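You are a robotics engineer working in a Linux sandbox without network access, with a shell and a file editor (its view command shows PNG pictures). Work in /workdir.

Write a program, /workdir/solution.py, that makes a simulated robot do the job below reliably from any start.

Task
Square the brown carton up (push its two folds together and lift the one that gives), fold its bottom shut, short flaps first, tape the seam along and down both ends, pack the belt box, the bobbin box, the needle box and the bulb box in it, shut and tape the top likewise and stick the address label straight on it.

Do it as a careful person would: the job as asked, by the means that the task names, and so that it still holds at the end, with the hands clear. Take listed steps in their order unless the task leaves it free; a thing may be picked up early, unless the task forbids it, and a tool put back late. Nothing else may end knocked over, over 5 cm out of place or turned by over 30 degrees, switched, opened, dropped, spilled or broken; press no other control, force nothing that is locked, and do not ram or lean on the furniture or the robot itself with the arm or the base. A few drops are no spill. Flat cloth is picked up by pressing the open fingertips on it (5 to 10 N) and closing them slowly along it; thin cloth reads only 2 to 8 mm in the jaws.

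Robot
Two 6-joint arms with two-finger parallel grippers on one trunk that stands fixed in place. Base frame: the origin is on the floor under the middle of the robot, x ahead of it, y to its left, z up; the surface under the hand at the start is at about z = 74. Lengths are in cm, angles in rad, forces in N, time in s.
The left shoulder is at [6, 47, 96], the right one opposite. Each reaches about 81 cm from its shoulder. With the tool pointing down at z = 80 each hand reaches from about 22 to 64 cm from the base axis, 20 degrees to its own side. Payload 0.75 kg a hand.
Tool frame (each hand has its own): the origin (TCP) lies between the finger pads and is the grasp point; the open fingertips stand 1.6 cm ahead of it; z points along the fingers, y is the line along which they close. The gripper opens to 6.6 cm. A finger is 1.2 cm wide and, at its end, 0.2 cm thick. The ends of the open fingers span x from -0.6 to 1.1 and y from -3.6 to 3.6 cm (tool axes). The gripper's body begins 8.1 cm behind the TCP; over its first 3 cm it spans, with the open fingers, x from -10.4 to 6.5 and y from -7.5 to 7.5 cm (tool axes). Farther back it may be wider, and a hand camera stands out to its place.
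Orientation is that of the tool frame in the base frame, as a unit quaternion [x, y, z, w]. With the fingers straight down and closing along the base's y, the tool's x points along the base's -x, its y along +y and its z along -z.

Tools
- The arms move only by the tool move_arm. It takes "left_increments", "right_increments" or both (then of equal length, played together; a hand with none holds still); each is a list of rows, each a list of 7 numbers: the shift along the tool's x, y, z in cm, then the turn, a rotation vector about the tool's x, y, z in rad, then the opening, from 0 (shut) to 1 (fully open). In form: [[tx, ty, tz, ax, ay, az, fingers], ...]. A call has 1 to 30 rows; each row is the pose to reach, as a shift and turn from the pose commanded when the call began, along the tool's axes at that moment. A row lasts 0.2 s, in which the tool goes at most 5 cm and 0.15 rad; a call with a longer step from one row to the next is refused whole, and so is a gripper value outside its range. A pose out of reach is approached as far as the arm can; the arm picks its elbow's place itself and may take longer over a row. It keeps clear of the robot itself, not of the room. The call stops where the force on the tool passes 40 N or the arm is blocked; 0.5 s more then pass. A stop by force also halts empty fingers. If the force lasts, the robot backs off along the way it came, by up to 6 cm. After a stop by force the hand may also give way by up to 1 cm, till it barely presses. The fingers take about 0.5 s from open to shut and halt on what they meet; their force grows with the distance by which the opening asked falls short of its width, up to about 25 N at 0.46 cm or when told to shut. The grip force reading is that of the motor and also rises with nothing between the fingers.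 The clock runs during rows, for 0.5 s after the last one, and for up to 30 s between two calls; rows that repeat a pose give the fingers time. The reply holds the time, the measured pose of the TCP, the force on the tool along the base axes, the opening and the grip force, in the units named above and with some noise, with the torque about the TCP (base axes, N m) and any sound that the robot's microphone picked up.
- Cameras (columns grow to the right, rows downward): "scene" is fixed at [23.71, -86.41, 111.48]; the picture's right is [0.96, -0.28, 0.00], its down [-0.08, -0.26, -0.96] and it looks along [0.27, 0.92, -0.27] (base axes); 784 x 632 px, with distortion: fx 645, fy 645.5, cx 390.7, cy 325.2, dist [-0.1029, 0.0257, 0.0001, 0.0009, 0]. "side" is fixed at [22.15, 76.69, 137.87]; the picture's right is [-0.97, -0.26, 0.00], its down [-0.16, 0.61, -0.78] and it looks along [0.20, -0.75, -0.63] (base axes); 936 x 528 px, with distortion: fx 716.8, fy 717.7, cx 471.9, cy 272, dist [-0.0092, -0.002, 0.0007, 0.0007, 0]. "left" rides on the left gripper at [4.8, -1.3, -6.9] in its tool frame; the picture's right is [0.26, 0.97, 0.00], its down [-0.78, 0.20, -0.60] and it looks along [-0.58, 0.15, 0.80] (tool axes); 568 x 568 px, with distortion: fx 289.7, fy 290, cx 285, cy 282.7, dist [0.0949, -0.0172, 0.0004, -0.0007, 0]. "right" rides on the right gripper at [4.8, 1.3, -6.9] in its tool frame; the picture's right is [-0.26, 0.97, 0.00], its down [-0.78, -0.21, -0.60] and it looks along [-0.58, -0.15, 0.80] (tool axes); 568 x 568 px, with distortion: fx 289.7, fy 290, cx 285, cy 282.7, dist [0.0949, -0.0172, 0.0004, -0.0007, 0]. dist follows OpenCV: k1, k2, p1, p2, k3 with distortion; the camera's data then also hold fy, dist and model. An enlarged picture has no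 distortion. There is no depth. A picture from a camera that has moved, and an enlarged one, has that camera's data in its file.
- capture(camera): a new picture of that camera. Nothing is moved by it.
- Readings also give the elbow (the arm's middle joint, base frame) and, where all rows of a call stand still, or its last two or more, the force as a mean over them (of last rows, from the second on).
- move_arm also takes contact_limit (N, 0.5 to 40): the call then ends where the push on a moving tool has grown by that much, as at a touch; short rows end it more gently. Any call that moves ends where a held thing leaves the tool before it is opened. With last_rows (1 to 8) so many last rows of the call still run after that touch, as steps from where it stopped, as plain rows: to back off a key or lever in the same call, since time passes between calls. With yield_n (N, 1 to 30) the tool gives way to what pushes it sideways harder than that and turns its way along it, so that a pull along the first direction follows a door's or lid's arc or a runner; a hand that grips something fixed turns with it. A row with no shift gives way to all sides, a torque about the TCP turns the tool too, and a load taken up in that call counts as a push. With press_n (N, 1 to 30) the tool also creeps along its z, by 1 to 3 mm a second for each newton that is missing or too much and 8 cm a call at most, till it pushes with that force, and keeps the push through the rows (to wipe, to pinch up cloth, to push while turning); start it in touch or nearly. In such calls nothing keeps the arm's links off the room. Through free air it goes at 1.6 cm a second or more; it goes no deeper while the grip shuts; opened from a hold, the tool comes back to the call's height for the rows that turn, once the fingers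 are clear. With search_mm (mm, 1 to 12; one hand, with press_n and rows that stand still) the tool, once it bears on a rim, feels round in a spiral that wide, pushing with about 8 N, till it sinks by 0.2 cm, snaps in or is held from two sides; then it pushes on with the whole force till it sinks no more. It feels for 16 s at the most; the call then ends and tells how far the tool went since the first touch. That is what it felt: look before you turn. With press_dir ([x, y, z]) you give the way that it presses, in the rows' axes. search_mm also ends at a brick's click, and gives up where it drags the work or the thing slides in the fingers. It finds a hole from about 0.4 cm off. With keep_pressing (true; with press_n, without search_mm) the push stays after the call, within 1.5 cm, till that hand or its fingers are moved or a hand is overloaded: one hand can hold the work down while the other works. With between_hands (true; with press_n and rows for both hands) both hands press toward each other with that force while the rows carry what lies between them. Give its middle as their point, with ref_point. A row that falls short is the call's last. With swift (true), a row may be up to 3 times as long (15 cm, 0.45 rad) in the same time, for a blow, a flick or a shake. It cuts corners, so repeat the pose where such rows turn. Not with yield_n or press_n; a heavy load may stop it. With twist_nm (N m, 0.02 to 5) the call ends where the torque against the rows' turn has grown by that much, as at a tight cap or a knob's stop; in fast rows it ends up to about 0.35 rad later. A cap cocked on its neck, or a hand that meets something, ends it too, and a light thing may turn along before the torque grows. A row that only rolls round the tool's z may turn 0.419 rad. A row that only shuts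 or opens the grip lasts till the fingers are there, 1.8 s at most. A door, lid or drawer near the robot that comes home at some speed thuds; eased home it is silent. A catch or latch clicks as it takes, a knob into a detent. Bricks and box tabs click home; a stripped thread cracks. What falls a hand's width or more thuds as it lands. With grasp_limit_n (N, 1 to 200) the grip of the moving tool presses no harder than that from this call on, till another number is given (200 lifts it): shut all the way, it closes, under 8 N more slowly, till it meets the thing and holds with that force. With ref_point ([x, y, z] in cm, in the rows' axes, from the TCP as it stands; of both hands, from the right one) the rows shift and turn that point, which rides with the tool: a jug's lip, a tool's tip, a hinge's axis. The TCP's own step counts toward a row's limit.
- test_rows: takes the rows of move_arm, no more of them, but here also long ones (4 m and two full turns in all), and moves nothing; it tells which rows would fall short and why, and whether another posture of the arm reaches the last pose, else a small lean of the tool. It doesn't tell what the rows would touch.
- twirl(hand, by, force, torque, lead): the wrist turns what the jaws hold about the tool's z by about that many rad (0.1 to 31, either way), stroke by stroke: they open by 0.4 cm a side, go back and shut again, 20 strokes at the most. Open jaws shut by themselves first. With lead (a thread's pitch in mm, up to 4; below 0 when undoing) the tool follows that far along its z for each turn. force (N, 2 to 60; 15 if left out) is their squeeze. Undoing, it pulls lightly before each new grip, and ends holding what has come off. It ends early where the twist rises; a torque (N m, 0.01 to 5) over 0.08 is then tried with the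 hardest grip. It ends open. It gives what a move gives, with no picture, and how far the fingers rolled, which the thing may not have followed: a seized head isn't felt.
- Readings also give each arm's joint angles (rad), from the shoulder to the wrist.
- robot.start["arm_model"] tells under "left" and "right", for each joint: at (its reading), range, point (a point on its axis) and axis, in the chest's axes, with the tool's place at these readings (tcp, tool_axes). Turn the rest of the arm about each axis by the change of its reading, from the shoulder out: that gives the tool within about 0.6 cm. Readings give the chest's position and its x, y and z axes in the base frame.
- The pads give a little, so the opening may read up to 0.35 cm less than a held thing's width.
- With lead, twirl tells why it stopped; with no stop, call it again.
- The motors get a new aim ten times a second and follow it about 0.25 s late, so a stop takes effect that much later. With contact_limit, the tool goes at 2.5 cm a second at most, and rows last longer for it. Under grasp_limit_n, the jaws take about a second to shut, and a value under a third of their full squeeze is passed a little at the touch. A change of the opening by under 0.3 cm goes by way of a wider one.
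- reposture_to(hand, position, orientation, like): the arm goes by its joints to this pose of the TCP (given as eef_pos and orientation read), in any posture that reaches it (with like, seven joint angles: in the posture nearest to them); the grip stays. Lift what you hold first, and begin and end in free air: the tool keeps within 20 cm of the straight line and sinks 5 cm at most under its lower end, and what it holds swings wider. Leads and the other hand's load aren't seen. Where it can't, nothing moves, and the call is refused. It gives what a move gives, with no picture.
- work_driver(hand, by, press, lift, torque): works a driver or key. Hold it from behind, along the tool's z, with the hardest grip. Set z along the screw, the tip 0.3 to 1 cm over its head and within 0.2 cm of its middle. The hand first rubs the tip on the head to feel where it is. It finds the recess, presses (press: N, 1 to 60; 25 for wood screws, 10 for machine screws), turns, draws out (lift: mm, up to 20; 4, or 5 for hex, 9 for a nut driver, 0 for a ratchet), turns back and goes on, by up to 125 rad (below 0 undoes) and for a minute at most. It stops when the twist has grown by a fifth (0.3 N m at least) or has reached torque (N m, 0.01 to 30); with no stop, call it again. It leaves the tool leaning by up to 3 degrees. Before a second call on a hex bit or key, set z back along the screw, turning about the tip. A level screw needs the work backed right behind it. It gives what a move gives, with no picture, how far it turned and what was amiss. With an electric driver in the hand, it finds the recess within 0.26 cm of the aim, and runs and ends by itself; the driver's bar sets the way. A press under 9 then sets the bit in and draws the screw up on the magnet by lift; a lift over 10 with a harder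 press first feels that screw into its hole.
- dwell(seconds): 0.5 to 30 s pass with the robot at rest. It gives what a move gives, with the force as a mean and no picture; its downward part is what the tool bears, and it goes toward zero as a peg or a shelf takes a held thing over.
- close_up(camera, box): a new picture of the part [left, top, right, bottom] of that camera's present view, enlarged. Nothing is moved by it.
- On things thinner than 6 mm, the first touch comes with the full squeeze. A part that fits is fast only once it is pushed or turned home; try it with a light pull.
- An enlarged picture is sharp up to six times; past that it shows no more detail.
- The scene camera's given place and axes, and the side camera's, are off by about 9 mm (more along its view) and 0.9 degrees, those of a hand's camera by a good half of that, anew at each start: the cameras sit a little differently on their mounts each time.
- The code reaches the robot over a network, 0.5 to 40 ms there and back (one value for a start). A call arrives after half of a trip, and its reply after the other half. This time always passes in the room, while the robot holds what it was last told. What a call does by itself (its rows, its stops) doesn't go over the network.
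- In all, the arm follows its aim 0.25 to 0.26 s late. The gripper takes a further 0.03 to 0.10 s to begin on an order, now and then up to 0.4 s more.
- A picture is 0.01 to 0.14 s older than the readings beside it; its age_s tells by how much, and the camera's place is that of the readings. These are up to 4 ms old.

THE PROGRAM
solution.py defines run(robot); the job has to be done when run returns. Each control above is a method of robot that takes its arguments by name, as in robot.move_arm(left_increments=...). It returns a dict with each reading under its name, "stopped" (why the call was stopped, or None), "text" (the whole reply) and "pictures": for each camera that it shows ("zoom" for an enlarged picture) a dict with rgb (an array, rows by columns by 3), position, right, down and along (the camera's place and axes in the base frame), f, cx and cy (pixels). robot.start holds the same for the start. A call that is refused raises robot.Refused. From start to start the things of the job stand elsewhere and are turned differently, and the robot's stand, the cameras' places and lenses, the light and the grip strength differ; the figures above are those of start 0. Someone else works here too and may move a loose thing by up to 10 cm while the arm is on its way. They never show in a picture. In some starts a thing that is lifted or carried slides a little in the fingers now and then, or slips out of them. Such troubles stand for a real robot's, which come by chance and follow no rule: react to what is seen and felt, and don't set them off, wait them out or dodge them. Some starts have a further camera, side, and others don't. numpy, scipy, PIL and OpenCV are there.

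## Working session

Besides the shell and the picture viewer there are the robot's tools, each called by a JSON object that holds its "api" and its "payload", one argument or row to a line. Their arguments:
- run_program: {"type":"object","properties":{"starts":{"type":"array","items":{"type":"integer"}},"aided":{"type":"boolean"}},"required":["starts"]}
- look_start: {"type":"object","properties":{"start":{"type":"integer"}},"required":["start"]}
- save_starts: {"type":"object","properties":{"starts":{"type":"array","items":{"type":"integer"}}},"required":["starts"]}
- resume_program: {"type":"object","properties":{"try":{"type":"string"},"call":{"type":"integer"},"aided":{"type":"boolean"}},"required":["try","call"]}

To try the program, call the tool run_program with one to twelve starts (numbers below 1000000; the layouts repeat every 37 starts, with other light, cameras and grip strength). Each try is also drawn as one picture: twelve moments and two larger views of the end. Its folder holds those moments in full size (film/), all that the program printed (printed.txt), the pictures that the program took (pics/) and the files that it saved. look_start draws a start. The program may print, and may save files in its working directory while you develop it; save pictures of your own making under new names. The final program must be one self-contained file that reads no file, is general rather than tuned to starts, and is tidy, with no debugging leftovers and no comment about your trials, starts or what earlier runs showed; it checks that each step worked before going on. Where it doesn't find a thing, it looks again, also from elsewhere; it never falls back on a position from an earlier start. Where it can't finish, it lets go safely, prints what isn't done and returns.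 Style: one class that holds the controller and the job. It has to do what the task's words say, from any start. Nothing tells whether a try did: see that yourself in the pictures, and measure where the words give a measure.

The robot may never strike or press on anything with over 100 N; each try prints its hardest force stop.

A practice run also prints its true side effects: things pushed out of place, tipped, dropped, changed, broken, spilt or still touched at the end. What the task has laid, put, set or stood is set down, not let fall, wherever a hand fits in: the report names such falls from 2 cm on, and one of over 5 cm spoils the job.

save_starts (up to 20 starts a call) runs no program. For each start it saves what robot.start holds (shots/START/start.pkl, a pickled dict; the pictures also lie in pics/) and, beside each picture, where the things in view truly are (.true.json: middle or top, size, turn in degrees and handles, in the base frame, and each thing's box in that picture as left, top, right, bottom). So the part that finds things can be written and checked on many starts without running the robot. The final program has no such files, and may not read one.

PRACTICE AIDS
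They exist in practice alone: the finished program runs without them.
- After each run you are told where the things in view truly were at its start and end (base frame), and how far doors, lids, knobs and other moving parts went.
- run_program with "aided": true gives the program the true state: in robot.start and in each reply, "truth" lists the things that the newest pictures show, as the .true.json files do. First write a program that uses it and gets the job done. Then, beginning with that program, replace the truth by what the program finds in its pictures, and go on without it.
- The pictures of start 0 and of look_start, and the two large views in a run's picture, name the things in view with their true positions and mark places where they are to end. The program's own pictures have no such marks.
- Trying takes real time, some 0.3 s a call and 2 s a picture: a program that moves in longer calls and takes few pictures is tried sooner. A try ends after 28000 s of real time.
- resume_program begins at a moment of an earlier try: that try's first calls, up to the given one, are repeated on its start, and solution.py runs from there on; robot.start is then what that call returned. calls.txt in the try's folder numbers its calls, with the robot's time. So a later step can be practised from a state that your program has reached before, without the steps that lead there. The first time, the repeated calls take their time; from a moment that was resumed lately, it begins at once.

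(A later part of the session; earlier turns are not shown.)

```bash
cd /workdir; cat lib/see.py
```

```text
from core import *
from scipy.ndimage import binary_fill_holes, map_coordinates

SHORT, LONG = 0, 1
OWN = {LEFT: 1, RIGHT: -1}
HALF = np.array([11.17, 7.67])
HINGE = (4.7, 5.1)
FLAP, BOARD, SLOT = 7.5, 0.35, 0.75
FLAT = 2.0
LABEL, LABEL_HEIGHT = np.array([11.4, 7.6]), 81.5
GUN_HEIGHT = 76.9
TRAY_FLOOR = 74.4
# colour, size and place on the tray
BOXES = {"belt box": ("green", (11, 5, 3), (10, 0)), "bobbin box": ("blue", (9.5, 4.5, 2.8), (1.5, -0.5)),
         "needle box": ("red", (7, 4, 2.4), (-8.5, 4.25)), "bulb box": ("yellow", (6.8, 3.4, 3.4), (-8.5, -4.25))}
# the hue's middle and half width in degrees, and the least saturation
COLOURS = {"brown": (31, 15, 0.28), "red": (0, 16, 0.42), "green": (145, 35, 0.25), "blue": (218, 22, 0.36), "yellow": (48, 10, 0.55)}
CUBE = np.array([(x, y, z) for x in (-1, 1) for y in (-1, 1) for z in (-1, 1)], float)
CUBE_EDGES = np.array([(i, j) for i in range(8) for j in range(i) if np.abs(CUBE[i] - CUBE[j]).sum() == 2])


def frame(xy, azimuth, z=0.0):
    return pose([xy[0], xy[1], z], rot(Z * rad(azimuth)))


def heading(T):
    return np.degrees(np.arctan2(T[1, 0], T[0, 0]))


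def lean(azimuth, pitch, roll=0):
    """Tool axes that point toward an azimuth, pitch degrees below level; the housing is on top at roll 0."""
    return rot(Z * rad(azimuth)) @ rot(Y * rad(pitch + 90)) @ rot(Z * rad(roll))


def placed(T, solids):
    return {name: (T @ place, half) for name, (place, half) in solids.items()}


def corners(solids):
    return np.array([apply(T, CUBE * half) for T, half in solids.values()])


def disc(name, centre, radius, height):
    size = [2 * radius * np.cos(np.pi / 16), 2 * radius * np.sin(np.pi / 16), height]
    return {f"{name} {k}": block(centre, size, rot(Z * np.pi * k / 8)) for k in range(8)}


def carton_parts(upper=(0, 0), lower=0, skew=90):
    """Walls and flaps as blocks, about the sleeve's middle: x runs along the long walls and z toward the upper flaps.
    upper holds the angles of the short and the long ones, or of all four; the lower ones are straight at 0 and shut at 90."""
    d, h = 7.5 * np.cos(rad(skew)), 7.5 * np.sin(rad(skew))
    ring = np.array([[11 + d, -h, 0], [11 - d, h, 0], [-11 - d, h, 0], [-11 + d, -h, 0]])
    parts = {}
    for i, (a, b) in enumerate(zip(ring, np.roll(ring, -1, 0))):
        kind, width = i % 2, np.linalg.norm(b - a)
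        out = np.cross(b - a, Z) / width
        middle = (a + b + out * BOARD) / 2
        parts[f"carton wall {i}"] = block(middle, [width, BOARD, 2 * HINGE[kind]], axes(Z, out))
        for part, up, f in (("flap", Z, rad(upper[i % len(upper)])), ("foot", -Z, rad(lower))):
            along = up * np.cos(f) - out * np.sin(f)
            parts[f"carton {part} {i}"] = block(middle + up * HINGE[kind] + along * FLAP / 2, [width - SLOT, BOARD, FLAP],
                                                axes(along, out * np.cos(f) + up * np.sin(f)))
    return parts


def lying(skew):
    """The sleeve's frame where the carton lies on a long wall, from that wall's middle with x toward the top flaps."""
    return pose([0, -7.5 * np.cos(rad(skew)), TABLE + BOARD + 7.5 * np.sin(rad(skew))], np.c_[Y, Z, X])


def lying_carton(skew=FLAT, tilt=0):
    """tilt lifts the whole carton about its left fold."""
    return placed(turn_about(lying(skew), np.array([0, 11, TABLE]), -X * rad(tilt)), carton_parts(skew=skew))


def box_shape(name):
    size = BOXES[name][1]
    return {name: block([0, 0, TRAY_FLOOR + size[2] / 2 + 0.05], np.array(size) - 0.2)}


GUN_RED = {"gun handle": block([-9, 0, 0.15], [12.75, 1.8, 3]), **disc("gun core", [3.4, 2.65, 2.62], 3.71, 0.1)}
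GUN_SOLIDS = {"gun handle": block([-9, 0, -0.5], [13, 2.4, 4.4]), **disc("gun roll", [3.4, 2.65, 0], 5.5, 5.8),
              "gun head": block([11.5, -1.4, 0], [7.5, 6.5, 5.8])}
FEEDER = {"feeder": block([2.4, 0, 77.7], [11, 11, 7.4])}
LABEL_SHAPE = {"label": block([0, 0, LABEL_HEIGHT], [*LABEL, 0.02])}


def project(view, points, T=None):
    T = view["pose"] if T is None else T
    p = (np.asarray(points, float) - T[:3, 3]) @ T[:3, :3]
    return p[..., :2] / np.maximum(p[..., 2:], 0.5) * view["focal"] + view["centre"]


def silhouette(view, bodies, T=None):
    """The mask that convex bodies, given by their corners, cover in a view."""
    mask = np.zeros(view["rgb"].shape[:2], np.uint8)
    for body in bodies:
        outline = np.round(np.clip(project(view, body, T), -3e4, 3e4) * 16).astype(np.int32)
        cv2.fillConvexPoly(mask, cv2.convexHull(outline), 1, shift=4)
    return mask


def sample(image, uv, outside=0.0, order=1):
    return map_coordinates(image, [uv[..., 1], uv[..., 0]], order=order, cval=outside, output=np.float32)


def colour_map(view, colour):
    """How much each pixel looks like a colour, from 0 to 1."""
    if colour not in view:
        rgb = cv2.GaussianBlur(view["rgb"].astype(np.float32) / view["grey"], (0, 0), 0.8)
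        hue, saturation, value = cv2.split(cv2.cvtColor(rgb, cv2.COLOR_RGB2HSV))
        if colour == "white":
            likeness = np.clip((rgb.min(2) - 0.7) / 0.6, 0, 1)
        elif colour == "black":
            likeness = np.clip((0.6 - value) / 0.2, 0, 1) * (saturation * value < 0.12)
        else:
            middle, width, least = COLOURS[colour]
            likeness = (np.clip((width - np.abs((hue - middle + 180) % 360 - 180)) / 6 + 0.5, 0, 1)
                        * np.clip((saturation * value / (value + 0.04) - least) / 0.2 + 0.5, 0, 1))
        if colour != "brown":
            solid = binary_fill_holes(cv2.morphologyEx(likeness, cv2.MORPH_CLOSE, np.ones((3, 3))) > 0.7)
            likeness = np.maximum(likeness, cv2.erode(solid.astype(np.uint8), np.ones((3, 3))))
        view[colour] = (likeness * ~view["hidden"]).astype(np.float32)
    return view[colour]


def outline_matches(view, bodies, colour, reach, T=None):
    """Points on the outline of blocks, as edge and share along it, with the nearest border of the colour and its normal."""
    ends = project(view, bodies, T)[:, CUBE_EDGES].reshape(-1, 2, 2)
    lengths = np.linalg.norm(ends[:, 1] - ends[:, 0], axis=1)
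    counts = np.minimum((lengths + 3) // 7, 30).astype(int)
    edge = np.repeat(np.arange(len(ends)), counts)
    share = (np.arange(len(edge)) - np.repeat(np.cumsum(counts) - counts, counts) + 0.5) / counts[edge]
    along = (ends[:, 1] - ends[:, 0])[edge]
    uv, normal = ends[edge, 0] + along * share[:, None], along[:, ::-1] * [1, -1] / lengths[edge, None]
    mask = cv2.morphologyEx(silhouette(view, bodies, T), cv2.MORPH_CLOSE, np.ones((7, 7), np.uint8))
    side = sample(mask, uv - normal * 1.6, 1, 0) - sample(mask, uv + normal * 1.6, 1, 0)
    keep = (side != 0) & (sample(view["hidden"], uv, 1, 0) == 0)
    edge, share, uv, normal = edge[keep], share[keep], uv[keep], normal[keep] * side[keep, None]
    steps = np.arange(-reach - 2, reach + 2.1, 0.5)
    rays = uv[:, None] + normal[:, None] * steps[:, None]
    profile, blind = sample(colour_map(view, colour), rays), sample(view["hidden"], rays, 1, 0)
    fall = (profile[:, :-8] - profile[:, 8:]) * (1 - np.maximum(blind[:, :-8], blind[:, 8:]))
    best = (fall * (1 - 0.3 * np.abs(steps[4:-4]) / reach)).argmax(1)
    near = np.maximum(fall - 0.2, 0) * (np.abs(np.arange(fall.shape[1]) - best[:, None]) <= 6)
    found = fall[np.arange(len(best)), best] > 0.4
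    border = uv + normal * (near @ steps[4:-4] / (near.sum(1) + 1e-9))[:, None]
    return edge[found], share[found], border[found], normal[found], len(found)


def fit_outline(views, shape, guess, spread, colour, cameras=None, reaches=(30, 16, 8, 4)):
    """Adjusts numbers till the outline of shape(numbers) lies on the colour's border in all views.
    Gives the numbers and, for each view, how many outline points agree and how many were in sight."""
    x = guess = np.array(guess, float)
    cameras = cameras or (lambda x: [view["pose"] for view in views])
    for reach in reaches:
        bodies = corners(shape(x))
        matches = [outline_matches(view, bodies, colour, reach, T) for view, T in zip(views, cameras(x))]

        def misses(x):
            ends = corners(shape(x))[:, CUBE_EDGES].reshape(-1, 2, 3)
            return [((project(view, ends[edge, 0] + (ends[edge, 1] - ends[edge, 0]) * share[:, None], T) - border) * normal).sum(1)
                    for view, T, (edge, share, border, normal, _) in zip(views, cameras(x), matches)]

        miss = np.concatenate(misses(x))
        slope = np.array([(np.concatenate(misses(x + d)) - miss) / 1e-3 for d in np.diag(spread) * 1e-3]).T
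        step, scale = np.zeros(len(x)), reach / 4
        for attempt in range(8):
            weight = 1 / (1 + ((miss + slope @ step) / (scale * max(4 - attempt, 1))) ** 2) / (3 * scale) ** 2
            step = -np.linalg.solve((slope.T * weight) @ slope + np.eye(len(x)), (slope.T * weight) @ miss + (x - guess) / spread)
        x = x + step * spread
    return x, np.array([((np.abs(miss) < 3.5).sum(), match[4]) for miss, match in zip(misses(x), matches)])


def likely_places(views, solids, colour, guess, leeway, count=3):
    """The places (x, y, azimuth) within a leeway of the guess where a shape covers most of the colour."""
    bodies = corners(solids)
    middles = bodies.mean(1, keepdims=True)
    points = np.concatenate([middles + (bodies - middles) * s for s in (0.45, 0.85)], 1).reshape(-1, 3)
    points = np.unique(points.round(), axis=0) if len(points) > 100 else points
    size = np.ptp(points[:, :2], axis=0).max()
    steps = np.array([size / 16 + 0.4, size / 16 + 0.4, 4 + 80 / size])
    places = np.stack(np.meshgrid(*[g + np.arange(-(r // d), r // d + 1) * d for g, r, d in zip(guess, leeway, steps)]), -1).reshape(-1, 3)
    spots = points @ spin(2, -rad(places[:, 2])) + (places * [1, 1, 0])[:, None]
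    scores = sum(sample((colour_map(view, colour) - 0.5) * ~view["hidden"], project(view, spots), 0, 0).sum(1) for view in views)
    best = []
    for place in places[np.argsort(-scores)[:400]]:
        if len(best) < count and all(np.abs((place - other) / steps).max() > 2.5 for other in best):
            best.append(place)
    return best


def locate(views, shape, colour, guess, leeway, least=0.55):
    """Where a thing stands on the table: x, y, azimuth and the further numbers that its shape takes; None if it is not seen."""
    def solids(x):
        return placed(frame(x[:2], x[2]), shape(*x[3:]))

    fits = [fit_outline(views, solids, [*place, *guess[3:]], [2, 2, 8, *leeway[3:]], colour, reaches=(40, 24, 14, 8, 5))
            for place in likely_places(views, shape(*guess[3:]), colour, guess[:3], leeway[:3])]
    x, tally = max(fits, key=lambda fit: fit[1].sum(0) @ [2, -1])
    agree, seen = tally.sum(0)
    TRACE.append((colour, x, tally))
    return x if agree > max(least * seen, 12) else None


TRACE = []


class Eyes(Arms):
    def __init__(self, robot):
        super().__init__(robot)
        self.grey, self.places = {}, {}
        self.scene_error = np.eye(4)

    def develop(self, camera, picture):
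        """A picture without distortion, with its camera's pose and the parts that the robot hides."""
        focal, centre = np.array([picture["f"], picture.get("fy", picture["f"])]), np.array([picture["cx"], picture["cy"]])
        lens = np.array([[focal[0], 0, centre[0]], [0, focal[1], centre[1]], [0, 0, 1]]), np.array(picture.get("dist", np.zeros(5)), float)
        view = {"camera": camera, "rgb": cv2.undistort(picture["rgb"], *lens), "focal": focal, "centre": centre}
        hidden = (cv2.undistort(np.full(picture["rgb"].shape[:2], 255, np.uint8), *lens) < 255).astype(np.uint8)
        if camera in HANDS:
            view["joints"] = self.joints(camera) - self.offset[camera]
            view["pose"] = self.at(camera) @ self.mount[camera]
            points = hand_spheres(self.gap(camera) / FULL_GAP)[:40, :3]
            fingers = points[0::4].tolist() + points[1::4].tolist(), points[2::4].tolist() + points[3::4].tolist()
            hidden |= cv2.dilate(silhouette(view, fingers, self.mount[camera]), cv2.getStructuringElement(cv2.MORPH_ELLIPSE, (31, 31)))
        else:
            view["pose"] = self.scene_error @ camera_pose(picture)
        for h in set(HANDS) - {camera}:
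            hand, (elbow, wrist) = self.body(h, self.joints(h))[0][0], self.chain(h, self.joints(h))[:2]
            limbs = [np.r_[a + CUBE * 3.2, b + CUBE * 3.2] for a, b in ((self.shoulder[h], elbow), (elbow, wrist), (wrist, hand[98]))]
            limbs += [np.concatenate([part + d for d in CUBE * 0.5]) for part in (hand[:40], hand[40:80], hand[80:98])]
            hidden |= silhouette(view, [limb for limb in limbs if apply(inv(view["pose"]), limb)[:, 2].min() > 1])
        view["hidden"] = cv2.dilate(hidden, np.ones((5, 5), np.uint8)) > 0
        if camera not in self.grey:
            spots = project(view, np.array(grid(np.arange(29, 62, 1.5), np.arange(-50, 45, 1.5), (TABLE,)))[:, :3]).round().astype(int)
            spots = spots[sample(view["hidden"], spots, 1, 0) == 0]
            seen = view["rgb"][spots[:, 1], spots[:, 0]].astype(np.float32)
            seen = seen[(np.ptp(seen, axis=1) < 0.24 * seen.max(1)) & (seen.max(1) > 70)]
            if len(seen) > 40:
                self.grey[camera] = np.median(seen, 0)
        view["grey"] = self.grey.get(camera, np.full(3, 150, np.float32))
        return view

    def look(self, camera):
        return self.develop(camera, self.call("capture", camera=camera)["pictures"][camera])

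    def vantages(self, h, target, distance, count=1500):
        """Free postures from which a hand's camera sees a point from about that far, beside its fingers."""
        pitch, azimuth, roll, tilt, reach = self.rng.uniform([35, 0, 0, 14, 0.85], [90, 360, 360, 24, 1.2], (count, 5)).T
        R = spin(2, rad(azimuth)) @ spin(1, rad(pitch + 90)) @ spin(2, rad(roll))
        eyes = np.tile(np.eye(4), (count, 1, 1))
        eyes[:, :3, 3], eyes[:, :3, :3] = target - R[:, :, 2] * (reach * distance)[:, None], R @ spin(0, -rad(tilt))
        Q = self.ik(h, eyes @ inv(self.mount[h]))
        Q = Q[self.leeway(Q) > 0.1]
        return Q[self.clearance(h, Q, opening=1) > 3] if len(Q) else Q

    def look_from(self, h, target, distance=28, besides=()):
        """A picture of a point from the nearest vantage that is not close to one of the earlier views."""
        Q = self.vantages(h, np.asarray(target, float), distance)
        if not len(Q):
            return self.look("scene")
        eyes = np.array([apply(self.fk(h, q), self.mount[h][:3, 3]) for q in Q])
        crowding = sum(np.maximum(15 - np.linalg.norm(eyes - view["pose"][:3, 3], axis=1), 0) for view in besides)
        self.travel(h, Q[np.argmin(np.abs(Q - self.aim[h]).sum(1) + crowding)], opening=1)
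        return self.look(h)

    def find(self, name, h, shape, colour, guess, leeway, views, least=0.55):
        """Locates a thing in the given views; where that fails, the hand looks for it from elsewhere."""
        views = list(views)
        for attempt in range(4):
            x = locate(views[-3:] if attempt else views, shape, colour, guess, leeway, least)
            if x is not None:
                self.places[name] = x
                return x
            leeway = [max(leeway[0], 12), max(leeway[1], 12), max(leeway[2], 30), *leeway[3:]]
            views += [self.look("scene"), self.look_from(h, [*guess[:2], TABLE + 4], 34, views)]
        raise Stuck(f"the {name} was not found")

    def park(self, h):
        self.travel(h, tip([33, 36 * OWN[h], 103], lean(-25 * OWN[h], 70)), opening=1)

    def calibration_views(self, h, target, count=10):
        Q = self.vantages(h, target, 33, 4000)
        chosen, weights = [self.aim[h]], np.array([2, 2, 2, 1, 1, 0.6])
        for k in range(count):
            chosen.append(Q[np.argmax(np.min([np.linalg.norm((Q - q) * weights, axis=1) for q in chosen], 0))])
        views, chosen = [], chosen[1:]
        while chosen:
            self.travel(h, chosen.pop(int(np.argmin([np.abs(q - self.aim[h]).sum() for q in chosen]))))
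            views.append(self.look(h))
        self.park(h)
        return views

    def calibrate(self):
        """Finds the joints' and the cameras' errors from many views of the flat carton, and gives those views."""
        scene = self.look("scene")
        rough = likely_places([scene], lying_carton(), "brown", (45, 0, 0), (14, 22, 25))[0]
        target = apply(frame(rough[:2], rough[2]), [0, -7.5, TABLE + 1])
        self.solids["unseen"] = block([52, 0, TABLE], [56, 150, 18])
        self.solids["card"] = block([rough[0] + 32, rough[1] + 5, TABLE], [32, 56, 56])
        for h in HANDS:
            self.park(h)
        for attempt in range(3):
            before = self.look("scene")
            views = [view for h in HANDS for view in self.calibration_views(h, target)] + [self.look("scene")]

            def mounts(x):
                return {camera: T @ pose(e[:3], rot(e[3:])) for (camera, T), e in zip(given.items(), x[3:21].reshape(3, 6))}

            def cameras(x):
                mount, offset = mounts(x), dict(zip(HANDS, x[21:].reshape(2, 6)))
                return [self.fk(h, view["joints"] + offset[h]) @ mount[h] if h in HANDS else mount[h] for view in views for h in [view["camera"]]]

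            given = {LEFT: self.mount[LEFT], RIGHT: self.mount[RIGHT], "scene": scene["pose"]}
            rough = likely_places(views, lying_carton(), "brown", rough, (13, 13, 15))[0]
            spread = np.r_[3, 3, 5, np.tile(np.r_[0.35, 0.35, 0.6, rad([0.5] * 3)], 2), 0.7, 0.7, 1.2, rad([0.9] * 3),
                           np.tile(rad([1.2, 1, 1, 2, 3, 3]), 2)]
            x, tally = fit_outline(views, lambda x: placed(frame(x[:2], x[2]), lying_carton()), np.r_[rough, np.zeros(30)], spread,
                                   "brown", cameras, (45, 30, 30, 16, 8, 4, 4))
            TRACE.append(("calibration", x, tally))
            if np.mean(tally[:, 0] > 0.6 * tally[:, 1]) > 0.85:
                break
        else:
            raise Stuck("the flat carton could not be measured")
        for view, T in zip(views, cameras(x)):
            view["pose"] = T
        self.mount, self.offset = mounts(x), dict(zip(HANDS, x[21:].reshape(2, 6)))
        self.scene_error = self.mount.pop("scene") @ inv(given["scene"])
        for h in HANDS:
            self.aim[h] = self.aim[h] + self.offset[h]
        self.places["carton"] = np.r_[x[:3], FLAT]
        return views

    def forget(self, prefix):
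        self.solids = {name: solid for name, solid in self.solids.items() if not name.startswith(prefix)}

    def note(self, prefix, T, solids):
        self.forget(prefix)
        self.solids.update(placed(T, solids))

    def find_box(self, name, views, guess, leeway):
        x = self.find(name, LEFT, lambda: box_shape(name), BOXES[name][0], guess, leeway, views)
        self.note(name, frame(x[:2], x[2]), box_shape(name))
        return frame(x[:2], x[2], TRAY_FLOOR + BOXES[name][1][2] / 2)

    def find_gun(self, views, guess, leeway):
        x = self.find("tape gun", RIGHT, lambda: placed(pose(Z * GUN_HEIGHT), GUN_RED), "red", guess, leeway, views)
        G = frame(x[:2], x[2], GUN_HEIGHT)
        self.note("gun", G, GUN_SOLIDS)
        return G

    def find_label(self, views, guess, leeway):
        x = self.find("address label", RIGHT, lambda: LABEL_SHAPE, "white", guess, leeway, views)
        self.note("feeder", frame(x[:2], x[2]), {**FEEDER, "feeder's label": LABEL_SHAPE["label"]})
        return frame(x[:2], x[2], LABEL_HEIGHT)

    def survey(self):
        """Finds everything on the table and notes it as solids."""
        views = self.calibrate()
        x, y, azimuth = self.places["carton"][:3]
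        self.solids["card"] = block([x + 34, y + 6, TABLE], [32, 44, 56])

        def sights(h, target):
            nearest = sorted((view for view in views if not sample(view["hidden"], project(view, [target]), 1, 0)[0]),
                             key=lambda view: np.linalg.norm(view["pose"][:3, 3] - target))
            return nearest[:3] + [self.look_from(h, target, 34), views[-1]]

        seen = sights(LEFT, np.array([x - 1, y + 27, TABLE + 3]))
        boxes = np.array([self.find_box(name, seen, (x - 1, y + 27, 0), (22, 16, 90))[:2, 3] for name in BOXES]) @ [1, 1j]
        places = np.array([place for _, _, place in BOXES.values()]) @ [1, 1j]
        trays = [(boxes[i] - places[i] * turn / abs(turn), turn / abs(turn))
                 for i in range(4) for j in range(i) for turn in [(boxes[i] - boxes[j]) / (places[i] - places[j])]]
        centre, turn = min(trays, key=lambda tray: np.abs(tray[0] + tray[1] * places - boxes).sum())
        self.solids["tray"] = block([centre.real, centre.imag, TABLE], [30.5, 20.5, 2.6], rot(Z * np.angle(turn)))
        self.park(LEFT)
        self.find_gun(sights(RIGHT, np.array([x - 2, y - 42, TABLE + 3])), (x - 2, y - 44, 0), (14, 16, 40))
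        self.find_label(sights(RIGHT, np.array([x + 21, y - 27, LABEL_HEIGHT])), (x + 21, y - 27, 0), (12, 14, 35))
        self.forget("unseen")
        self.note("carton", frame((x, y), azimuth), lying_carton())
```

```bash
cd /workdir; cat lib/job.py; cat lib/dj.py; cat dry.py
```

```text
from see import *

LEDGE = -HINGE[LONG] - FLAP
UPSIDE_DOWN, UPRIGHT = 86.6, 79.3


def nearby(centre, *steps):
    """Places on a grid round a centre, the nearest first; an angle of 3 degrees counts like 1 cm."""
    moves = np.stack(np.meshgrid(*steps), -1).reshape(-1, 3)
    return [frame(p[:2], p[2]) for p in centre + moves[np.argsort(np.linalg.norm(moves / [1, 1, 3], axis=1), kind="stable")]]


def at_fold(h, skew, tilt, roll=1, gap=0.0, drop=0.0):
    """The fingers' flank against the lying carton's left or right fold."""
    s, f = OWN[h], rad(skew)
    point = np.array([0, s * (11.5 + gap), TABLE + 0.4]) + (h == RIGHT) * np.array([0, -15 * np.cos(f), 15 * np.sin(f) - drop])
    return tip(point, axes(-Z - Y * s * np.tan(rad(tilt)), X * s * roll))


def at_right_wall(skew, tilt):
    f = rad(skew)
    return tip([0, -11 - 12.5 * np.cos(f) + 0.3 * np.sin(f), TABLE + 0.2 + 12.5 * np.sin(f) + 0.3 * np.cos(f)], axes(-Z + Y * np.tan(rad(tilt)), -X))


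def lower_tip(T):
    return np.array([0, -3.4 * np.sign(T[2, 1]), TIP])


def under_fold(skew, tilt, along, roll, gap=0.0):
    """The lower one of the open fingers under the lying carton's right fold."""
    f = rad(skew)
    return tip([along, -10.8 - 15 * np.cos(f) - gap, TABLE + 15 * np.sin(f)], axes(-Z + Y * np.tan(rad(tilt)), Y * roll), -3.4 * roll)


def on_ledge(pitch, slant, roll, back=0.0, height=BOARD):
    """The lower one of the open fingers at the strip of the lower layer that sticks out at the flat carton's near edge."""
    R = rot(-X * rad(slant)) @ axes(X * np.cos(rad(pitch)) - Z * np.sin(rad(pitch)), Z * roll)
    return tip([LEDGE - back, -1.5, TABLE + height], R, -3.4 * roll)


class Job(Eyes):
    def stages(self):
        return [self.survey, self.loosen, self.squeeze, self.overbend, self.stand_up]

    # ---- choosing places and ways

    def room_for(self, solids):
        """How far the carton, given as blocks, stays from the other things."""
        others = [solid for name, solid in self.solids.items() if not name.startswith(("carton", "table"))]
        points = np.concatenate([apply(T, np.array(grid((-1, -0.5, 0, 0.5, 1), (0,), (-1, 1)))[:, :3] * half) for T, half in solids.values()])
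        return min(block_distances(points, others).min(), block_distances(corners(dict(enumerate(others))), solids.values()).min())

    def around(self, T, solids):
        """The known solids with the carton elsewhere."""
        return {**{name: solid for name, solid in self.solids.items() if not name.startswith("carton")}, **placed(T, solids)}

    def pick_way(self, h, T, ways, carton=None, **options):
        """The roomiest of some ways that are given in the frame T, and its room."""
        solids = self.solids if carton is None else self.around(T, carton)
        return self.best(ways, lambda way: self.rate(h, T @ np.array(way), solids=solids, **options))

    def line_up(self, T, choose, find, openings):
        """Brings hands to the start of their ways at a thing and looks again, till the thing is where it was expected."""
        for attempt in range(4):
            ways = {h: way for h in openings for way, room in [choose(h, T)] if room > -1}
            if len(ways) < len(openings):
                raise Stuck("the hands have no room to work")
            for h, way in ways.items():
                self.travel(h, T @ way[0], opening=openings[h], margin=1.5)
            self.settle(*ways)
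            expected, T = T, find()
            if span(expected, T, 1.5, 0.1) < 1:
                return T, ways
        raise Stuck("a thing does not stay in its place")

    def glances(self, *hands):
        return [self.look("scene")] + [self.look(h) for h in hands if self.gap(h) > 3.5]

    # ---- squaring up

    def find_lying(self, skew=None, hands=HANDS, leeway=(12, 12, 20, 8, 0.01)):
        guess = np.r_[self.places["carton"][:3], self.places["carton"][3] if skew is None else skew, 0]
        x = self.find("carton", RIGHT, lying_carton, "brown", guess, leeway, self.glances(*hands))
        self.note("carton", frame(x[:2], x[2]), lying_carton(*x[3:]))
        return frame(x[:2], x[2])

    def expect_carton(self, T, *shape):
        self.places["carton"] = np.r_[T[:2, 3], heading(T), shape]

    def fold_way(self, h, L):
        ways = [[shift(at_fold(h, FLAT, tilt, roll, gap), Z * z) for z in (4, 0)]
                for roll in (-OWN[h], OWN[h]) for tilt in ((17, 10) if h == LEFT else (25, 21, 17)) for gap in (1.2, 0.7, 0.3)]
        return self.pick_way(h, L, ways, ignore=("arm", "carton", "table"), opening=0.7)

    def ledge_way(self, L):
        ways = [[on_ledge(pitch, slant, roll, *at) for at in ((2, 3.5), (2, 0), (-0.5, BOARD))]
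                for pitch in (38, 44) for slant in (0, 15, 30) for roll in (1, -1)]
        return self.pick_way(LEFT, L, ways, ignore=("arm", "carton"), touch=("table",), opening=1)

    def hook_way(self, L):
        ways = [[shift(under_fold(0, tilt, along, roll, 1.4), Z * z) for z in (4, 0)]
                + [under_fold(skew, tilt + skew, along, roll) for skew in (0, 8, 16, 23)]
                for tilt in (32, 27, 22) for along in (0, -3, 3) for roll in (1, -1)]
        return self.pick_way(RIGHT, L, ways, ignore=("arm", "carton", "table"), opening=1)

    def push(self, h, T, force, point=(0, 0, TIP)):
        return self.loaded(h, T, np.asarray(force, float), point)

    def clamp(self, L, ways, force):
        """Both hands' poses where they hold the flat carton between its folds."""
        return {h: self.push(h, L @ tip(apply(at_fold(h, FLAT, 0), [0, 0, TIP]), ways[h][0][:3, :3]), -OWN[h] * force * L[:3, 1] - 2 * Z)
                for h in HANDS}

    def make_room(self):
        """Slides the flat carton to where the hands have room to open it."""
        x = self.places["carton"]
        goal, room = self.best(nearby(x[:3], np.arange(-4, 10), np.arange(-6, 5, 1.5), np.arange(-20, 17, 4)),
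                               lambda L: self.ledge_way(L)[1], lambda L: self.room_for(placed(L, lying_carton())) - 0.3,
                               lambda L: self.hook_way(L)[1] + 0.4,
                               lambda L: self.fold_way(RIGHT, L)[1] + 0.4, lambda L: self.fold_way(LEFT, L)[1] + 0.6, enough=0.8)
        self.say("place", x[:3], goal[:2, 3], heading(goal), room)
        if span(frame(x[:2], x[2]), goal, 0.5, 0.02) < 1:
            return goal
        L, ways = self.line_up(frame(x[:2], x[2]), self.fold_way, self.find_lying, {LEFT: 0.7, RIGHT: 0.7})
        self.move(**{h: [L @ ways[h][0], L @ ways[h][1], self.clamp(L, ways, 5)[h]] for h in HANDS}, speed=4, hold=1)
        self.mark("clamp")
        self.move(**{h: [self.clamp(blend(L, goal, s), ways, 5)[h] for s in (0.5, 1)] for h in HANDS}, speed=5, hold=1)
        self.mark("slid")
        self.move(**{h: [self.clamp(goal, ways, 0)[h], goal @ ways[h][1], goal @ ways[h][0]] for h in HANDS})
        self.expect_carton(goal, FLAT)
        return self.find_lying()

    def pin_ledge(self, L, way):
        """Feels the table's height, slides the left fingertip onto the ledge and presses it down; tells whether it is there."""
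        above, table, ledge = L @ np.array(way)
        blade, ahead = lower_tip(table), L[:3, 0]
        self.move(left=[above, self.push(LEFT, table, -4 * Z, blade)], speed=4, hold=1)
        floor = apply(self.at(LEFT), blade)[2]
        level = shift(table, Z * (floor - TABLE + 0.65))
        self.move(left=[level, shift(level, ahead * 0.6)], speed=3)
        self.creep(LEFT, *(shift(level, ahead * d) for d in (1.2, 1.8, 3.0)))
        self.mark("edge")
        self.move(left=self.push(LEFT, shift(self.at(LEFT), -Z * 0.3), ahead * 1.5 - Z * 11, blade), speed=3, hold=1)
        self.mark("pin")
        self.say("floor", floor, "pin", apply(self.at(LEFT), blade)[2] - floor)
        return apply(self.at(LEFT), blade)[2] - floor < 0.6

    def loosen(self):
        """Eases the creases: a left fingertip holds the lower layer down while the right fold is lifted."""
        for attempt in range(5):
            L, ways = self.line_up(self.make_room(), lambda h, L: self.ledge_way(L) if h == LEFT else self.hook_way(L),
                                   self.find_lying, {LEFT: 1.0, RIGHT: 1.0})
            hook, opened = L @ np.array(ways[RIGHT]), None
            if self.pin_ledge(L, ways[LEFT]):
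                arc = [self.push(RIGHT, T, L[:3, 1] * 5 + Z * up, lower_tip(T)) for T, up in zip(hook[2:], (-3, 2, 2, 2))]
                self.move(right=[hook[0], self.push(RIGHT, hook[1], -2 * Z), arc[0]], speed=4, hold=1)
                self.mark("push")
                self.move(right=arc[1:], speed=4, hold=1)
                self.mark("lift")
                opened = locate(self.glances(*HANDS), lying_carton, "brown", [*self.places["carton"][:3], 15, 2], (2, 2, 0, 10, 5))
                self.say("opened", opened)
                self.call("dwell", seconds=8)
                self.move(right=[*hook[-2:0:-1], hook[0]], speed=6)
            self.move(left=[shift(self.at(LEFT), Z * 0.4), shift(self.at(LEFT), Z * 0.6 - L[:3, 0] * 1.5), L @ ways[LEFT][0]], speed=4)
            self.find_lying(FLAT + 1)
            if opened is not None and opened[3] > 13:
                return
        raise Stuck("the carton's creases could not be eased")

    def inner_pin_way(self, L):
        ways = [[tip([LEDGE + 1.7 - back, u, TABLE + BOARD + z], lean(azimuth, pitch, roll)) for back, z in ((4.5, 3), (0, 1.2), (0, 0))]
                for u in (0, -2) for pitch in (40, 48) for azimuth in (-27, -40, -15) for roll in (30, 0, 60, -30)]
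        return self.pick_way(LEFT, L, ways, lying_carton(30), touch=("table", "carton flap 3", "carton foot 3"), opening=0)

    def overbend_way(self, L):
        ways = [[shift(at_fold(RIGHT, 33, 17, 1, 2, 1.8), Z * 4), at_fold(RIGHT, 33, 17, 1, 2, 1.8)]
                + [at_fold(RIGHT, skew, 17, 1, 0.3, 1.8) for skew in (33, 45, 60, 75)]
                + [at_right_wall(skew, tilt) for skew in (90, 105, 120, 130)] for tilt in (26, 34)]
        return self.pick_way(RIGHT, L, ways, ignore=("arm", "carton"), opening=0.7)

    def pinch_way(self, L):
        ways = [[tip([LEDGE + depth, u, TABLE + 15.5], axes(X + Y * np.tan(rad(azimuth)), Z * roll)) for depth in (-2.5, 3)]
                for azimuth in (20, 30, 40, 10) for u in (0, -2) for roll in (-1, 1)]
        return self.pick_way(RIGHT, L, ways, lying_carton(90), touch=("carton",), opening=0.6)

    def squeeze(self):
        """Pushes the two folds together, lifting the right one, and carries the opened carton to where it can be squared."""
        x = self.places["carton"]
        L, ways = self.line_up(frame(x[:2], x[2]), self.fold_way, self.find_lying, {LEFT: 0.7, RIGHT: 0.7})
        goal, room = self.best(nearby([46, min(L[1, 3] - 3, -6), 4], np.arange(-4, 5), np.arange(-6, 13, 2), np.arange(-16, 13, 4)),
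                               lambda L: self.overbend_way(L)[1], lambda L: self.room_for(placed(L, lying_carton(26))),
                               lambda L: self.room_for(placed(L, lying_carton(132))), lambda L: self.inner_pin_way(L)[1] + 0.3,
                               lambda L: self.pinch_way(L)[1], enough=1.0)
        self.say("open at", goal[:2, 3], heading(goal), room)

        def hold(h, skew, force, place):
            R = ways[h][0][:3, :3]
            roll = np.sign(R[0, 1]) * OWN[h]
            tilt = np.interp(skew, [25, 70], [np.degrees(np.arccos(-R[2, 2])), 26 if h == RIGHT or roll < 0 else 38])
            T = place @ at_fold(h, skew, tilt, roll, 0, np.interp(skew, [20, 70], [0, 1.5]))
            return self.push(h, T, -OWN[h] * force * place[:3, 1] + Z * (2 if h == RIGHT and skew > FLAT else -2))

        self.move(**{h: [L @ ways[h][0], L @ ways[h][1], hold(h, FLAT, 11, L)] for h in HANDS}, speed=4, hold=1)
        self.mark("squeeze")
        self.move(**{h: [hold(h, skew, force, L) for skew, force in ((12, 11), (22, 11), (32, 10), (45, 7))] for h in HANDS}, speed=4, hold=1)
        self.mark("45")
        steps = (52, 5, 0.33), (60, 4, 0.67), (68, 3, 1), (80, 2, 1)
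        self.move(**{h: [hold(h, skew, force, blend(L, goal, s)) for skew, force, s in steps] for h in HANDS}, speed=6, hold=1)
        self.mark("80")
        self.call("dwell", seconds=6)
        self.move(right=[hold(RIGHT, skew, 0, goal) for skew in (65, 50, 35)] + [goal @ at_fold(RIGHT, 35, 20, 1, 3, 1.5)])
        self.move(left=[shift(self.at(LEFT), goal[:3, 1] * 0.8 + Z * z) for z in (1, 5)])
        self.expect_carton(goal, 35)
        self.find_lying(leeway=(6, 6, 15, 15, 0.01))
        self.mark("rest")
        if self.places["carton"][3] < 24:
            raise Stuck("the carton did not open")

    def overbend(self):
        """Pushes the carton well past square and holds it there, so that it springs back to square."""
        for attempt in range(3):
            x = self.places["carton"]
            L, ways = self.line_up(frame(x[:2], x[2]), lambda h, L: self.inner_pin_way(L) if h == LEFT else self.overbend_way(L),
                                   self.find_lying, {LEFT: 0.0, RIGHT: 0.7})
            pin, arc = L @ np.array(ways[LEFT]), list(L @ np.array(ways[RIGHT]))
            self.move(left=[pin[0], pin[1], self.push(LEFT, pin[2], -13 * Z)], right=arc[:2], speed=4, hold=1)
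            self.mark("inner pin")
            self.move(right=arc[2:], speed=7, hold=1)
            self.mark("130")
            self.call("dwell", seconds=20)
            self.move(right=arc[-2:-6:-1] + [shift(arc[-5], Z * 6 - L[:3, 1] * 2)])
            self.move(left=[pin[1], pin[0]], speed=6)
            self.expect_carton(L, 88)
            self.find_lying(leeway=(6, 6, 15, 10, 0.01))
            self.mark("square")
            self.say("skew", self.places["carton"])
            return

    def stand_up(self):
        pass

    def say(self, *words):
        print(*words)
import pickle,os,glob,json,time,traceback,sys
from job import *
import see
np.set_printoptions(precision=1,suppress=True,linewidth=200)
INDEX='/workdir/runs/states.txt'
def draw(v,solids=None,colour=None):
    im=np.ascontiguousarray(v['rgb'][...,::-1]);im[v['hidden']]=im[v['hidden']]*.7
    if colour: im[cv2.Canny((colour_map(v,colour)>.5).astype(np.uint8)*255,50,100)>0]=(255,0,0)
    if solids: im[cv2.Canny(silhouette(v,corners(solids))*255,50,100)>0]=(0,255,0)
    return im
class Shell:
    def __init__(s,start): s.start=start
class DJ(Job):
    shoot=();loud=True;dry=False
    def __init__(s,robot):
        if 'arm_model' in robot.start and robot.start.get('t',0)<1e-6:
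            super().__init__(robot);s.n=0;s.stage=0
        else:
            key=np.r_[robot.start['t']/20,robot.start['left_eef_pos'],robot.start['right_eef_pos']]
            rows=[json.loads(l) for l in open(INDEX)]
            row=min(rows[::-1],key=lambda r:np.abs(np.array(r[1])-key).sum());print('resume',row[0],np.abs(np.array(row[1])-key).sum().round(2))
            s.__dict__.update(pickle.load(open(row[0],'rb')));s.robot=robot;s.last=robot.start
        s.shots=[];s.truth={t['name']:t for t in robot.start.get('truth',[])};s.heard=[]
    def save(s,name):
        if s.dry: return
        if s.lastcall!='move_arm': s.call('dwell',seconds=.5)
        d={k:v for k,v in s.__dict__.items() if k not in('robot','shots','last','truth')}
        path=os.path.abspath(name+'.pkl');pickle.dump(d,open(path,'wb'))
        key=np.r_[s.last['t']/20,s.last['left_eef_pos'],s.last['right_eef_pos']]
        open(INDEX,'a').write(json.dumps([path,key.tolist(),s.n])+'\n');print(f'== {name} #{s.n} t{s.last["t"]:.0f}')
    def call(s,name,**kw):
        s.n+=1;s.lastcall=name;r=super().call(name,**kw)
        if r.get('pictures'):
            for t in r.get('truth',[]):s.truth[t['name']]=t
        if name=='move_arm':
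            extra=[l for l in r['text'].split('\n') if not l.startswith(('left_','right_','chest','t:','stops so far')) and 'joints allow' not in l]
            if extra: print('   !',s.n,str(extra)[:150])
        return r
    def say(s,*w): print('  ',*[round(float(x),2) if isinstance(x,float) else x for x in w])
    def force(s,h): return np.array(s.last[h+'_contact_force'])
    def mark(s,tag,hands=HANDS):
        if s.loud: print(tag,'#%d'%s.n,*[f"{h[0]}: tip {s.tip_at(h)} err {s.at(h)[:3,3]-s.goal(h)[:3,3]} F {s.force(h).round(0)} g {s.gap(h)}" for h in hands])
        if s.shoot=='all' or tag in s.shoot: s.snap(tag)
    def snap(s,tag,centre=None,size=24):
        if centre is None:
            centre=np.mean([T[:3,3] for n,(T,_) in s.solids.items() if n.startswith('carton')] or [np.r_[s.places['carton'][:2],82]],0)
        v=s.scene_view;uv=project(v,centre);r=size*v['focal'][0]/np.linalg.norm(v['pose'][:3,3]-centre)
        uv=np.clip(uv,[r,r*.85],[783-r,631-r*.85])
        s.truth={};im=s.call('close_up',camera='scene',box=[int(uv[0]-r),int(uv[1]-r*.85),int(uv[0]+r),int(uv[1]+r*.85)])['pictures']['zoom']['rgb']
        s.add(im[...,::-1],tag);s.show(tag)
    def add(s,im,tag):
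        im=np.ascontiguousarray(im);cv2.putText(im,f'{tag} #{s.n}',(8,34),0,im.shape[1]/600,(0,255,255),2);s.shots.append(im);cv2.imwrite(f'snap_{len(s.shots):02d}.jpg',im)
    def develop(s,camera,picture):
        v=super().develop(camera,picture)
        if camera=='scene' and v['rgb'].shape[:2]==(632,784): s.scene_view={k:v[k] for k in('pose','focal','centre')}
        s.views=getattr(s,'views',[])[-0:0];VIEWS.append(v)
        return v
    def show(s,tag=''):
        o=[]
        for n,t in sorted(s.truth.items()):
            if 'now' in t:
                if abs(t['now'])>1.5 and n not in('brown carton back wall','brown carton left wall'): o.append(''.join(w[0] for w in n.split()[2:])+':%.0f'%t['now'])
            elif n=='brown carton':o.append(f"{t.get('centre')}y{t.get('yaw')}t{t.get('tilt')}")
        if o:print('   T',tag,' '.join(o))
    def sheet(s,cols=4,w=400):
        ims=[cv2.resize(i,(w,int(i.shape[0]*w/i.shape[1])),interpolation=cv2.INTER_AREA) for i in s.shots]
        if not ims:return
        H=max(i.shape[0] for i in ims);cols=min(cols,len(ims));M=np.zeros((H*((len(ims)+cols-1)//cols),cols*w,3),np.uint8)
        for k,i in enumerate(ims):M[k//cols*H:k//cols*H+i.shape[0],k%cols*w:k%cols*w+w]=i
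        cv2.imwrite('sheet.jpg',M);cv2.imwrite('/workdir/tmp/m.png',M)
    def drive(s,until=None,after=None):
        t0=time.time()
        try:
            for f in s.stages()[s.stage:]:
                f();s.stage+=1;s.save(f.__name__)
                if after: after(s,f.__name__)
                if f.__name__==until: break
        except Stuck as e:
            print('STUCK',e,[f'{x.name}:{x.lineno}' for x in traceback.extract_tb(sys.exc_info()[2])][1:])
            if not s.dry and hasattr(s,'scene_view'): s.snap('stuck');pickle.dump(VIEWS[-8:],open('stuck_views.pkl','wb'))
        finally: s.sheet();print('real %.0fs'%(time.time()-t0))
VIEWS=[]

class Dry(DJ):
    """offline: perfect tracking, things are where they are expected"""
    dry=True;loud=False
        s.__dict__.update(pickle.load(open(path,'rb')));s.shots=[];s.truth={};s.worst={};s.last={};s.call('dwell')
    def call(s,name,**kw):
        s.n+=1;s.last=dict(s.last,t=0,stopped=None,text='')
        for h in HANDS:
            q=np.zeros(7);q[JOINTS]=s.aim[h]-s.offset[h];s.last[h+'_joint angles']=q;T=s.fk(h,q[JOINTS]);s.last[h+'_eef_pos']=T[:3,3];s.last[h+'_orientation']=Rotation.from_matrix(T[:3,:3]).as_quat()
            s.last[h+'_finger_gap']=s.opening[h]*6.6
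        return s.last
    def look(s,camera,*a): return {'camera':camera,'pose':s.at(camera)@s.mount[camera] if camera in HANDS else s.scene_view['pose']}
    def find(s,name,h,shape,colour,guess,leeway,views,least=0):
        s.places[name]=np.array(guess,float);return s.places[name]
    def mark(s,tag,hands=HANDS):
        g={h[0]+':'+k:round(float(v[0]),1) for h in HANDS for k,v in s.gaps(h,s.aim[h],('carton','table')).items() if v[0]<.3}
        if g: print('   tight',tag,g)
    def sheet(s): pass
    def say(s,*w):
        if s.loud: print('  ',*[round(x,1) if isinstance(x,float) else x for x in w])
import sys; sys.path.insert(0,'/workdir/lib')
from dj import *
import job
job.locate=lambda views,shape,colour,guess,leeway,least=0: np.array(guess,float)+np.eye(len(guess))[-2]*9
paths=sys.argv[1:] or sorted(glob.glob('/workdir/tmp/surveys/*.pkl'))
for p in paths:
    print('##',p.split('/')[-1],end=' ');c=Dry(p);c.loud=len(paths)<8;c.drive(os.environ.get('UNTIL'))
```

```bash
cd /workdir; cat lib/job_v1.py
```

```text
from core import *

SHORT, LONG = 0, 1
HALF = np.array([11.17, 7.67])
HINGE = (4.7, 5.1)
FLAP, BOARD = 7.5, 0.35
TOP = 5.3
UPSIDE_DOWN, UPRIGHT = 86.6, 79.3
OWN = {LEFT: 1, RIGHT: -1}
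ROLLER = np.array([13.9, -5.3, 0.1])
GUN_SPHERES = np.array([(-13.5, -1.7, 0, 2), (-10, -1.7, 0, 2), (3.4, 0.2, 0, 6), (13.9, -5.3, 1.5, 1.7),
                        (13.9, -5.3, -1.5, 1.7), (10.5, -3, 0, 3)])
GUN_SAG = 46
LABEL = np.array([11.4, 7.6])


def frame(xy, azimuth, z):
    return pose([xy[0], xy[1], z], rot(Z * rad(azimuth)))


def heading(T):
    return np.degrees(np.arctan2(T[1, 0], T[0, 0]))


def lean(azimuth, pitch, roll=0):
    """Tool axes that point toward an azimuth, pitch degrees below level; the housing is on top at roll 0."""
    return rot(Z * rad(azimuth)) @ rot(Y * rad(pitch + 90)) @ rot(Z * rad(roll))


def flap(K, kind, sign, angle):
    """The frame in the middle of an upper flap's hinge: x along it, y out of the outer face, z toward the free edge."""
    n, f = np.eye(3)[kind] * sign, rad(angle)
    return K @ pose(n * HALF[kind] + Z * HINGE[kind], axes(Z * np.cos(f) - n * np.sin(f), n * np.cos(f) + Z * np.sin(f)))


def carton_solids(K, short, long):
    solids = {}
    for kind, name in ((SHORT, "short"), (LONG, "long")):
        for sign in (-1, 1):
            width, wall, F = 2 * HALF[1 - kind], flap(K, kind, sign, 0), flap(K, kind, sign, (short, long)[kind])
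            depth = wall[2, 3] - TABLE
            solids[f"carton {name} wall {sign}"] = block(apply(wall, [0, 0, -depth / 2]), [width, BOARD, depth], wall[:3, :3])
            solids[f"carton {name} flap {sign}"] = block(apply(F, [0, 0, FLAP / 2]), [width, BOARD, FLAP], F[:3, :3])
    return solids


def gun_solids(G):
    return {"gun roll": block(apply(G, [3.4, 0.2, 0]), [10.8, 10.8, 5.8], G[:3, :3]),
            "gun head": block(apply(G, [11.5, -3.5, 0]), [7.5, 6.5, 5.8], G[:3, :3]),
            "gun handle": block(apply(G, [-8.7, -1.9, -0.5]), [13, 3.4, 4.0], G[:3, :3])}


def gun_pose(roller, along, angle):
    """The gun's pose with its roller at a point; at angle 0 the roller is lowest, then it swings forward under the roll."""
    b = rad(angle)
    x, y = -Z * np.cos(b) - along * np.sin(b), -along * np.cos(b) + Z * np.sin(b)
    R = np.c_[x, y, np.cross(x, y)]
    return pose(roller - R @ ROLLER, R)


class Job(Arms):
    def forget(self, prefix):
        self.solids = {name: solid for name, solid in self.solids.items() if not name.startswith(prefix)}

    def note_carton(self, K, short=0, long=0):
        self.forget("carton")
        self.solids.update(carton_solids(K, short, long))

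    def park(self, h):
        self.travel(h, tip([36, 26 * OWN[h], 103], lean(-45 * OWN[h], 70)), opening=1)

    def slide(self, K, goal):
        """Takes the open carton by its two short flaps and moves it over the table."""
        steps = [shift(blend(K, goal, s), Z * z) for s, z in ((0, 0), (0, 0.8), (0.33, 0.8), (0.67, 0.8), (1, 0.8), (1, -0.2))]
        ways = {}
        for h, s in OWN.items():
            grips = [tip([s * HALF[SHORT], 0, HINGE[SHORT] + 5], axes(-Z + Y * s * np.tan(rad(slant)), X * roll))
                     for slant in (10, 20, 30, 40, 50) for roll in (-s, s)]
            ways[h] = self.choose(h, [[shift(K @ G, Z * 4.5)] + [k @ G for k in steps] for G in grips], ("carton", "arm"))
        for h in HANDS:
            self.travel(h, ways[h][0], opening=0.6, margin=1.5)
        self.settle(*HANDS)
        self.move(**{h: ways[h][1] for h in HANDS}, speed=6)
        self.move(grip={LEFT: 0, RIGHT: 0}, hold=2, grasp_limit_n=200)
        self.mark("pinched")
        self.move(**{h: ways[h][2:] for h in HANDS}, speed=6, turn=0.4)
        self.move(grip={LEFT: 0.5, RIGHT: 0.5}, hold=1)
        self.move(**{h: shift(ways[h][-1], Z * 5) for h in HANDS})

    def fold_short_flaps(self, K):
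        """Presses both short flaps deep into the carton and holds them there, so that they spring back to level."""
        def push(h, angle, gap=0.3):
            s = OWN[h]
            inward = np.interp(angle, [0, 90, 150], [20, 25, 0] if h == LEFT else [5, 8, 0])
            slant, across = np.interp(angle, [0, 150], [10, 17]), np.interp(angle, [0, 150], [0, 2.7])
            point = apply(flap(K, SHORT, s, angle), [0, gap, np.interp(angle, [0, 90, 135], [6.3, 5, 4])])
            R = K[:3, :3] @ axes(-Z - X * s * np.tan(rad(inward)) + Y * s * np.tan(rad(slant)), -X * s)
            return tip(point + K[:3, 1] * s * across, R)

        for h in HANDS:
            self.travel(h, push(h, 0, 2.2), opening=0, margin=1.2)
        self.settle(*HANDS)
        self.move(**{h: [push(h, a) for a in (0, 15, 30, 45, 60, 75, 90)] + [push(h, a, 0) for a in (105, 120, 135, 145, 155)]
                     for h in HANDS}, speed=6, hold=1)
        self.mark("short 155")
        self.call("dwell", seconds=20)
        self.move(**{h: [push(h, a, 1) for a in (135, 120, 100, 75)] + [shift(push(h, 60, 1), Z * 6)] for h in HANDS})

    def long_flap_tip(self, K, h, angle, gap=0.3):
        point = apply(flap(K, LONG, -OWN[h], angle), [0, gap, np.interp(angle, [0, 90], [6.3, 5])])
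        return tip(point, lean(-90, np.interp(angle, [0, 90], [30, 38])) if h == LEFT else lean(90, 40))

    def fold_long_flaps(self, K, start):
        """Shuts both long flaps; the left fingertips stay on the seam and keep them down."""
        for h in HANDS:
            self.travel(h, self.long_flap_tip(K, h, start, 2), opening=0, margin=1.2)
        self.settle(*HANDS)
        self.move(**{h: [self.long_flap_tip(K, h, a) for a in np.linspace(start, 90, 8)] for h in HANDS}, speed=6, hold=2)
        self.mark("long 90")
        self.call("dwell", seconds=15)
        left, right = (self.goal(h)[:3, :3] for h in HANDS)
        self.move(left=tip(apply(K, [2, 1.3, TOP]), left), right=tip(apply(K, [0, 5.5, TOP + 0.1]), right), speed=4)
        self.move(left=tip(apply(K, [2, 1.3, TOP - 1.3]), left), right=tip(apply(K, [0, 9, TOP + 6]), right), hold=2)

    def gun_grip(self, G):
        return G @ tip([-6.2, -1.9, -2.3], axes(-Z + X * 0.05, -Y))

    def take_gun(self, G):
        """Lifts the gun by its handle; it swings down in the jaws till the handle's end rests against the palm."""
        P = self.gun_grip(G)
        self.travel(RIGHT, shift(P, Z * 8), opening=0.8)
        self.settle(RIGHT)
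        self.move(right=P, hold=1)
        self.move(grip={RIGHT: 0}, hold=4, grasp_limit_n=200)
        self.forget("gun")
        self.move(right=shift(P, Z * 22), speed=6, hold=5)
        held = inv(P) @ turn_about(G, P[:3, 3], G[:3, 1] * rad(GUN_SAG))
        self.load[RIGHT] = np.c_[apply(held, GUN_SPHERES[:, :3]), GUN_SPHERES[:, 3]]
        return held

    def return_gun(self, G):
        P, head = self.gun_grip(G), apply(G, [15, -5.3, -2.9])
        arc = [pose(turn_about(P, head, G[:3, 1] * rad(a))[:3, 3], P[:3, :3]) for a in np.linspace(GUN_SAG, 0, 6)]
        self.travel(RIGHT, shift(arc[0], Z * 3), pace=0.6, margin=1)
        self.settle(RIGHT)
        self.move(right=arc, speed=5, hold=1)
        self.move(grip={RIGHT: 0.8}, hold=2)
        self.load[RIGHT] = np.zeros((0, 4))
        self.move(right=shift(P, Z * 10))
        self.solids.update(gun_solids(G))

    def tape(self, K, held):
        """Rolls the tape up the far end, along the seam and down the near end, and pulls it over the blade."""
        along, top = K[:3, 0], apply(K, [0, 0, TOP])

        def roll(*points, speed=4):
            self.move(right=[gun_pose(top + along * t + Z * z, along, b) @ inv(held) for t, z, b in points], speed=speed, hold=1)

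        self.travel(RIGHT, gun_pose(top - along * 16 - Z * 3, along, 0) @ inv(held), pace=0.6, margin=1)
        self.settle(RIGHT)
        roll((-13, -6, 0), (-9, -6, 0))
        self.mark("wall")
        roll((-9, -1, 0), (-9, 0, 3), (-9, 0.3, 5), (-8, 0, 10), (-6, 0, 15))
        self.mark("edge")
        holding = self.goal(LEFT)
        aside = tip(apply(K, [-1, -6, TOP - 1.3]), lean(-90, 30))
        self.move(left=[shift(holding, Z * 2.5), shift(aside, Z * 2.5), aside])
        roll((0, 0, 25), (10, 0, 45))
        self.mark("top")
        roll((10.7, -0.3, 52), (9.5, -1.2, 58), (7.5, -2, 60), (7.5, -6, 60))
        self.mark("down")
        roll((11, -6.5, 50), (12, -8, 30), (18, -8, 30))
        self.mark("cut")
        roll((18, 6, 30), speed=8)
        self.move(left=shift(self.goal(LEFT), Z * 6))
```

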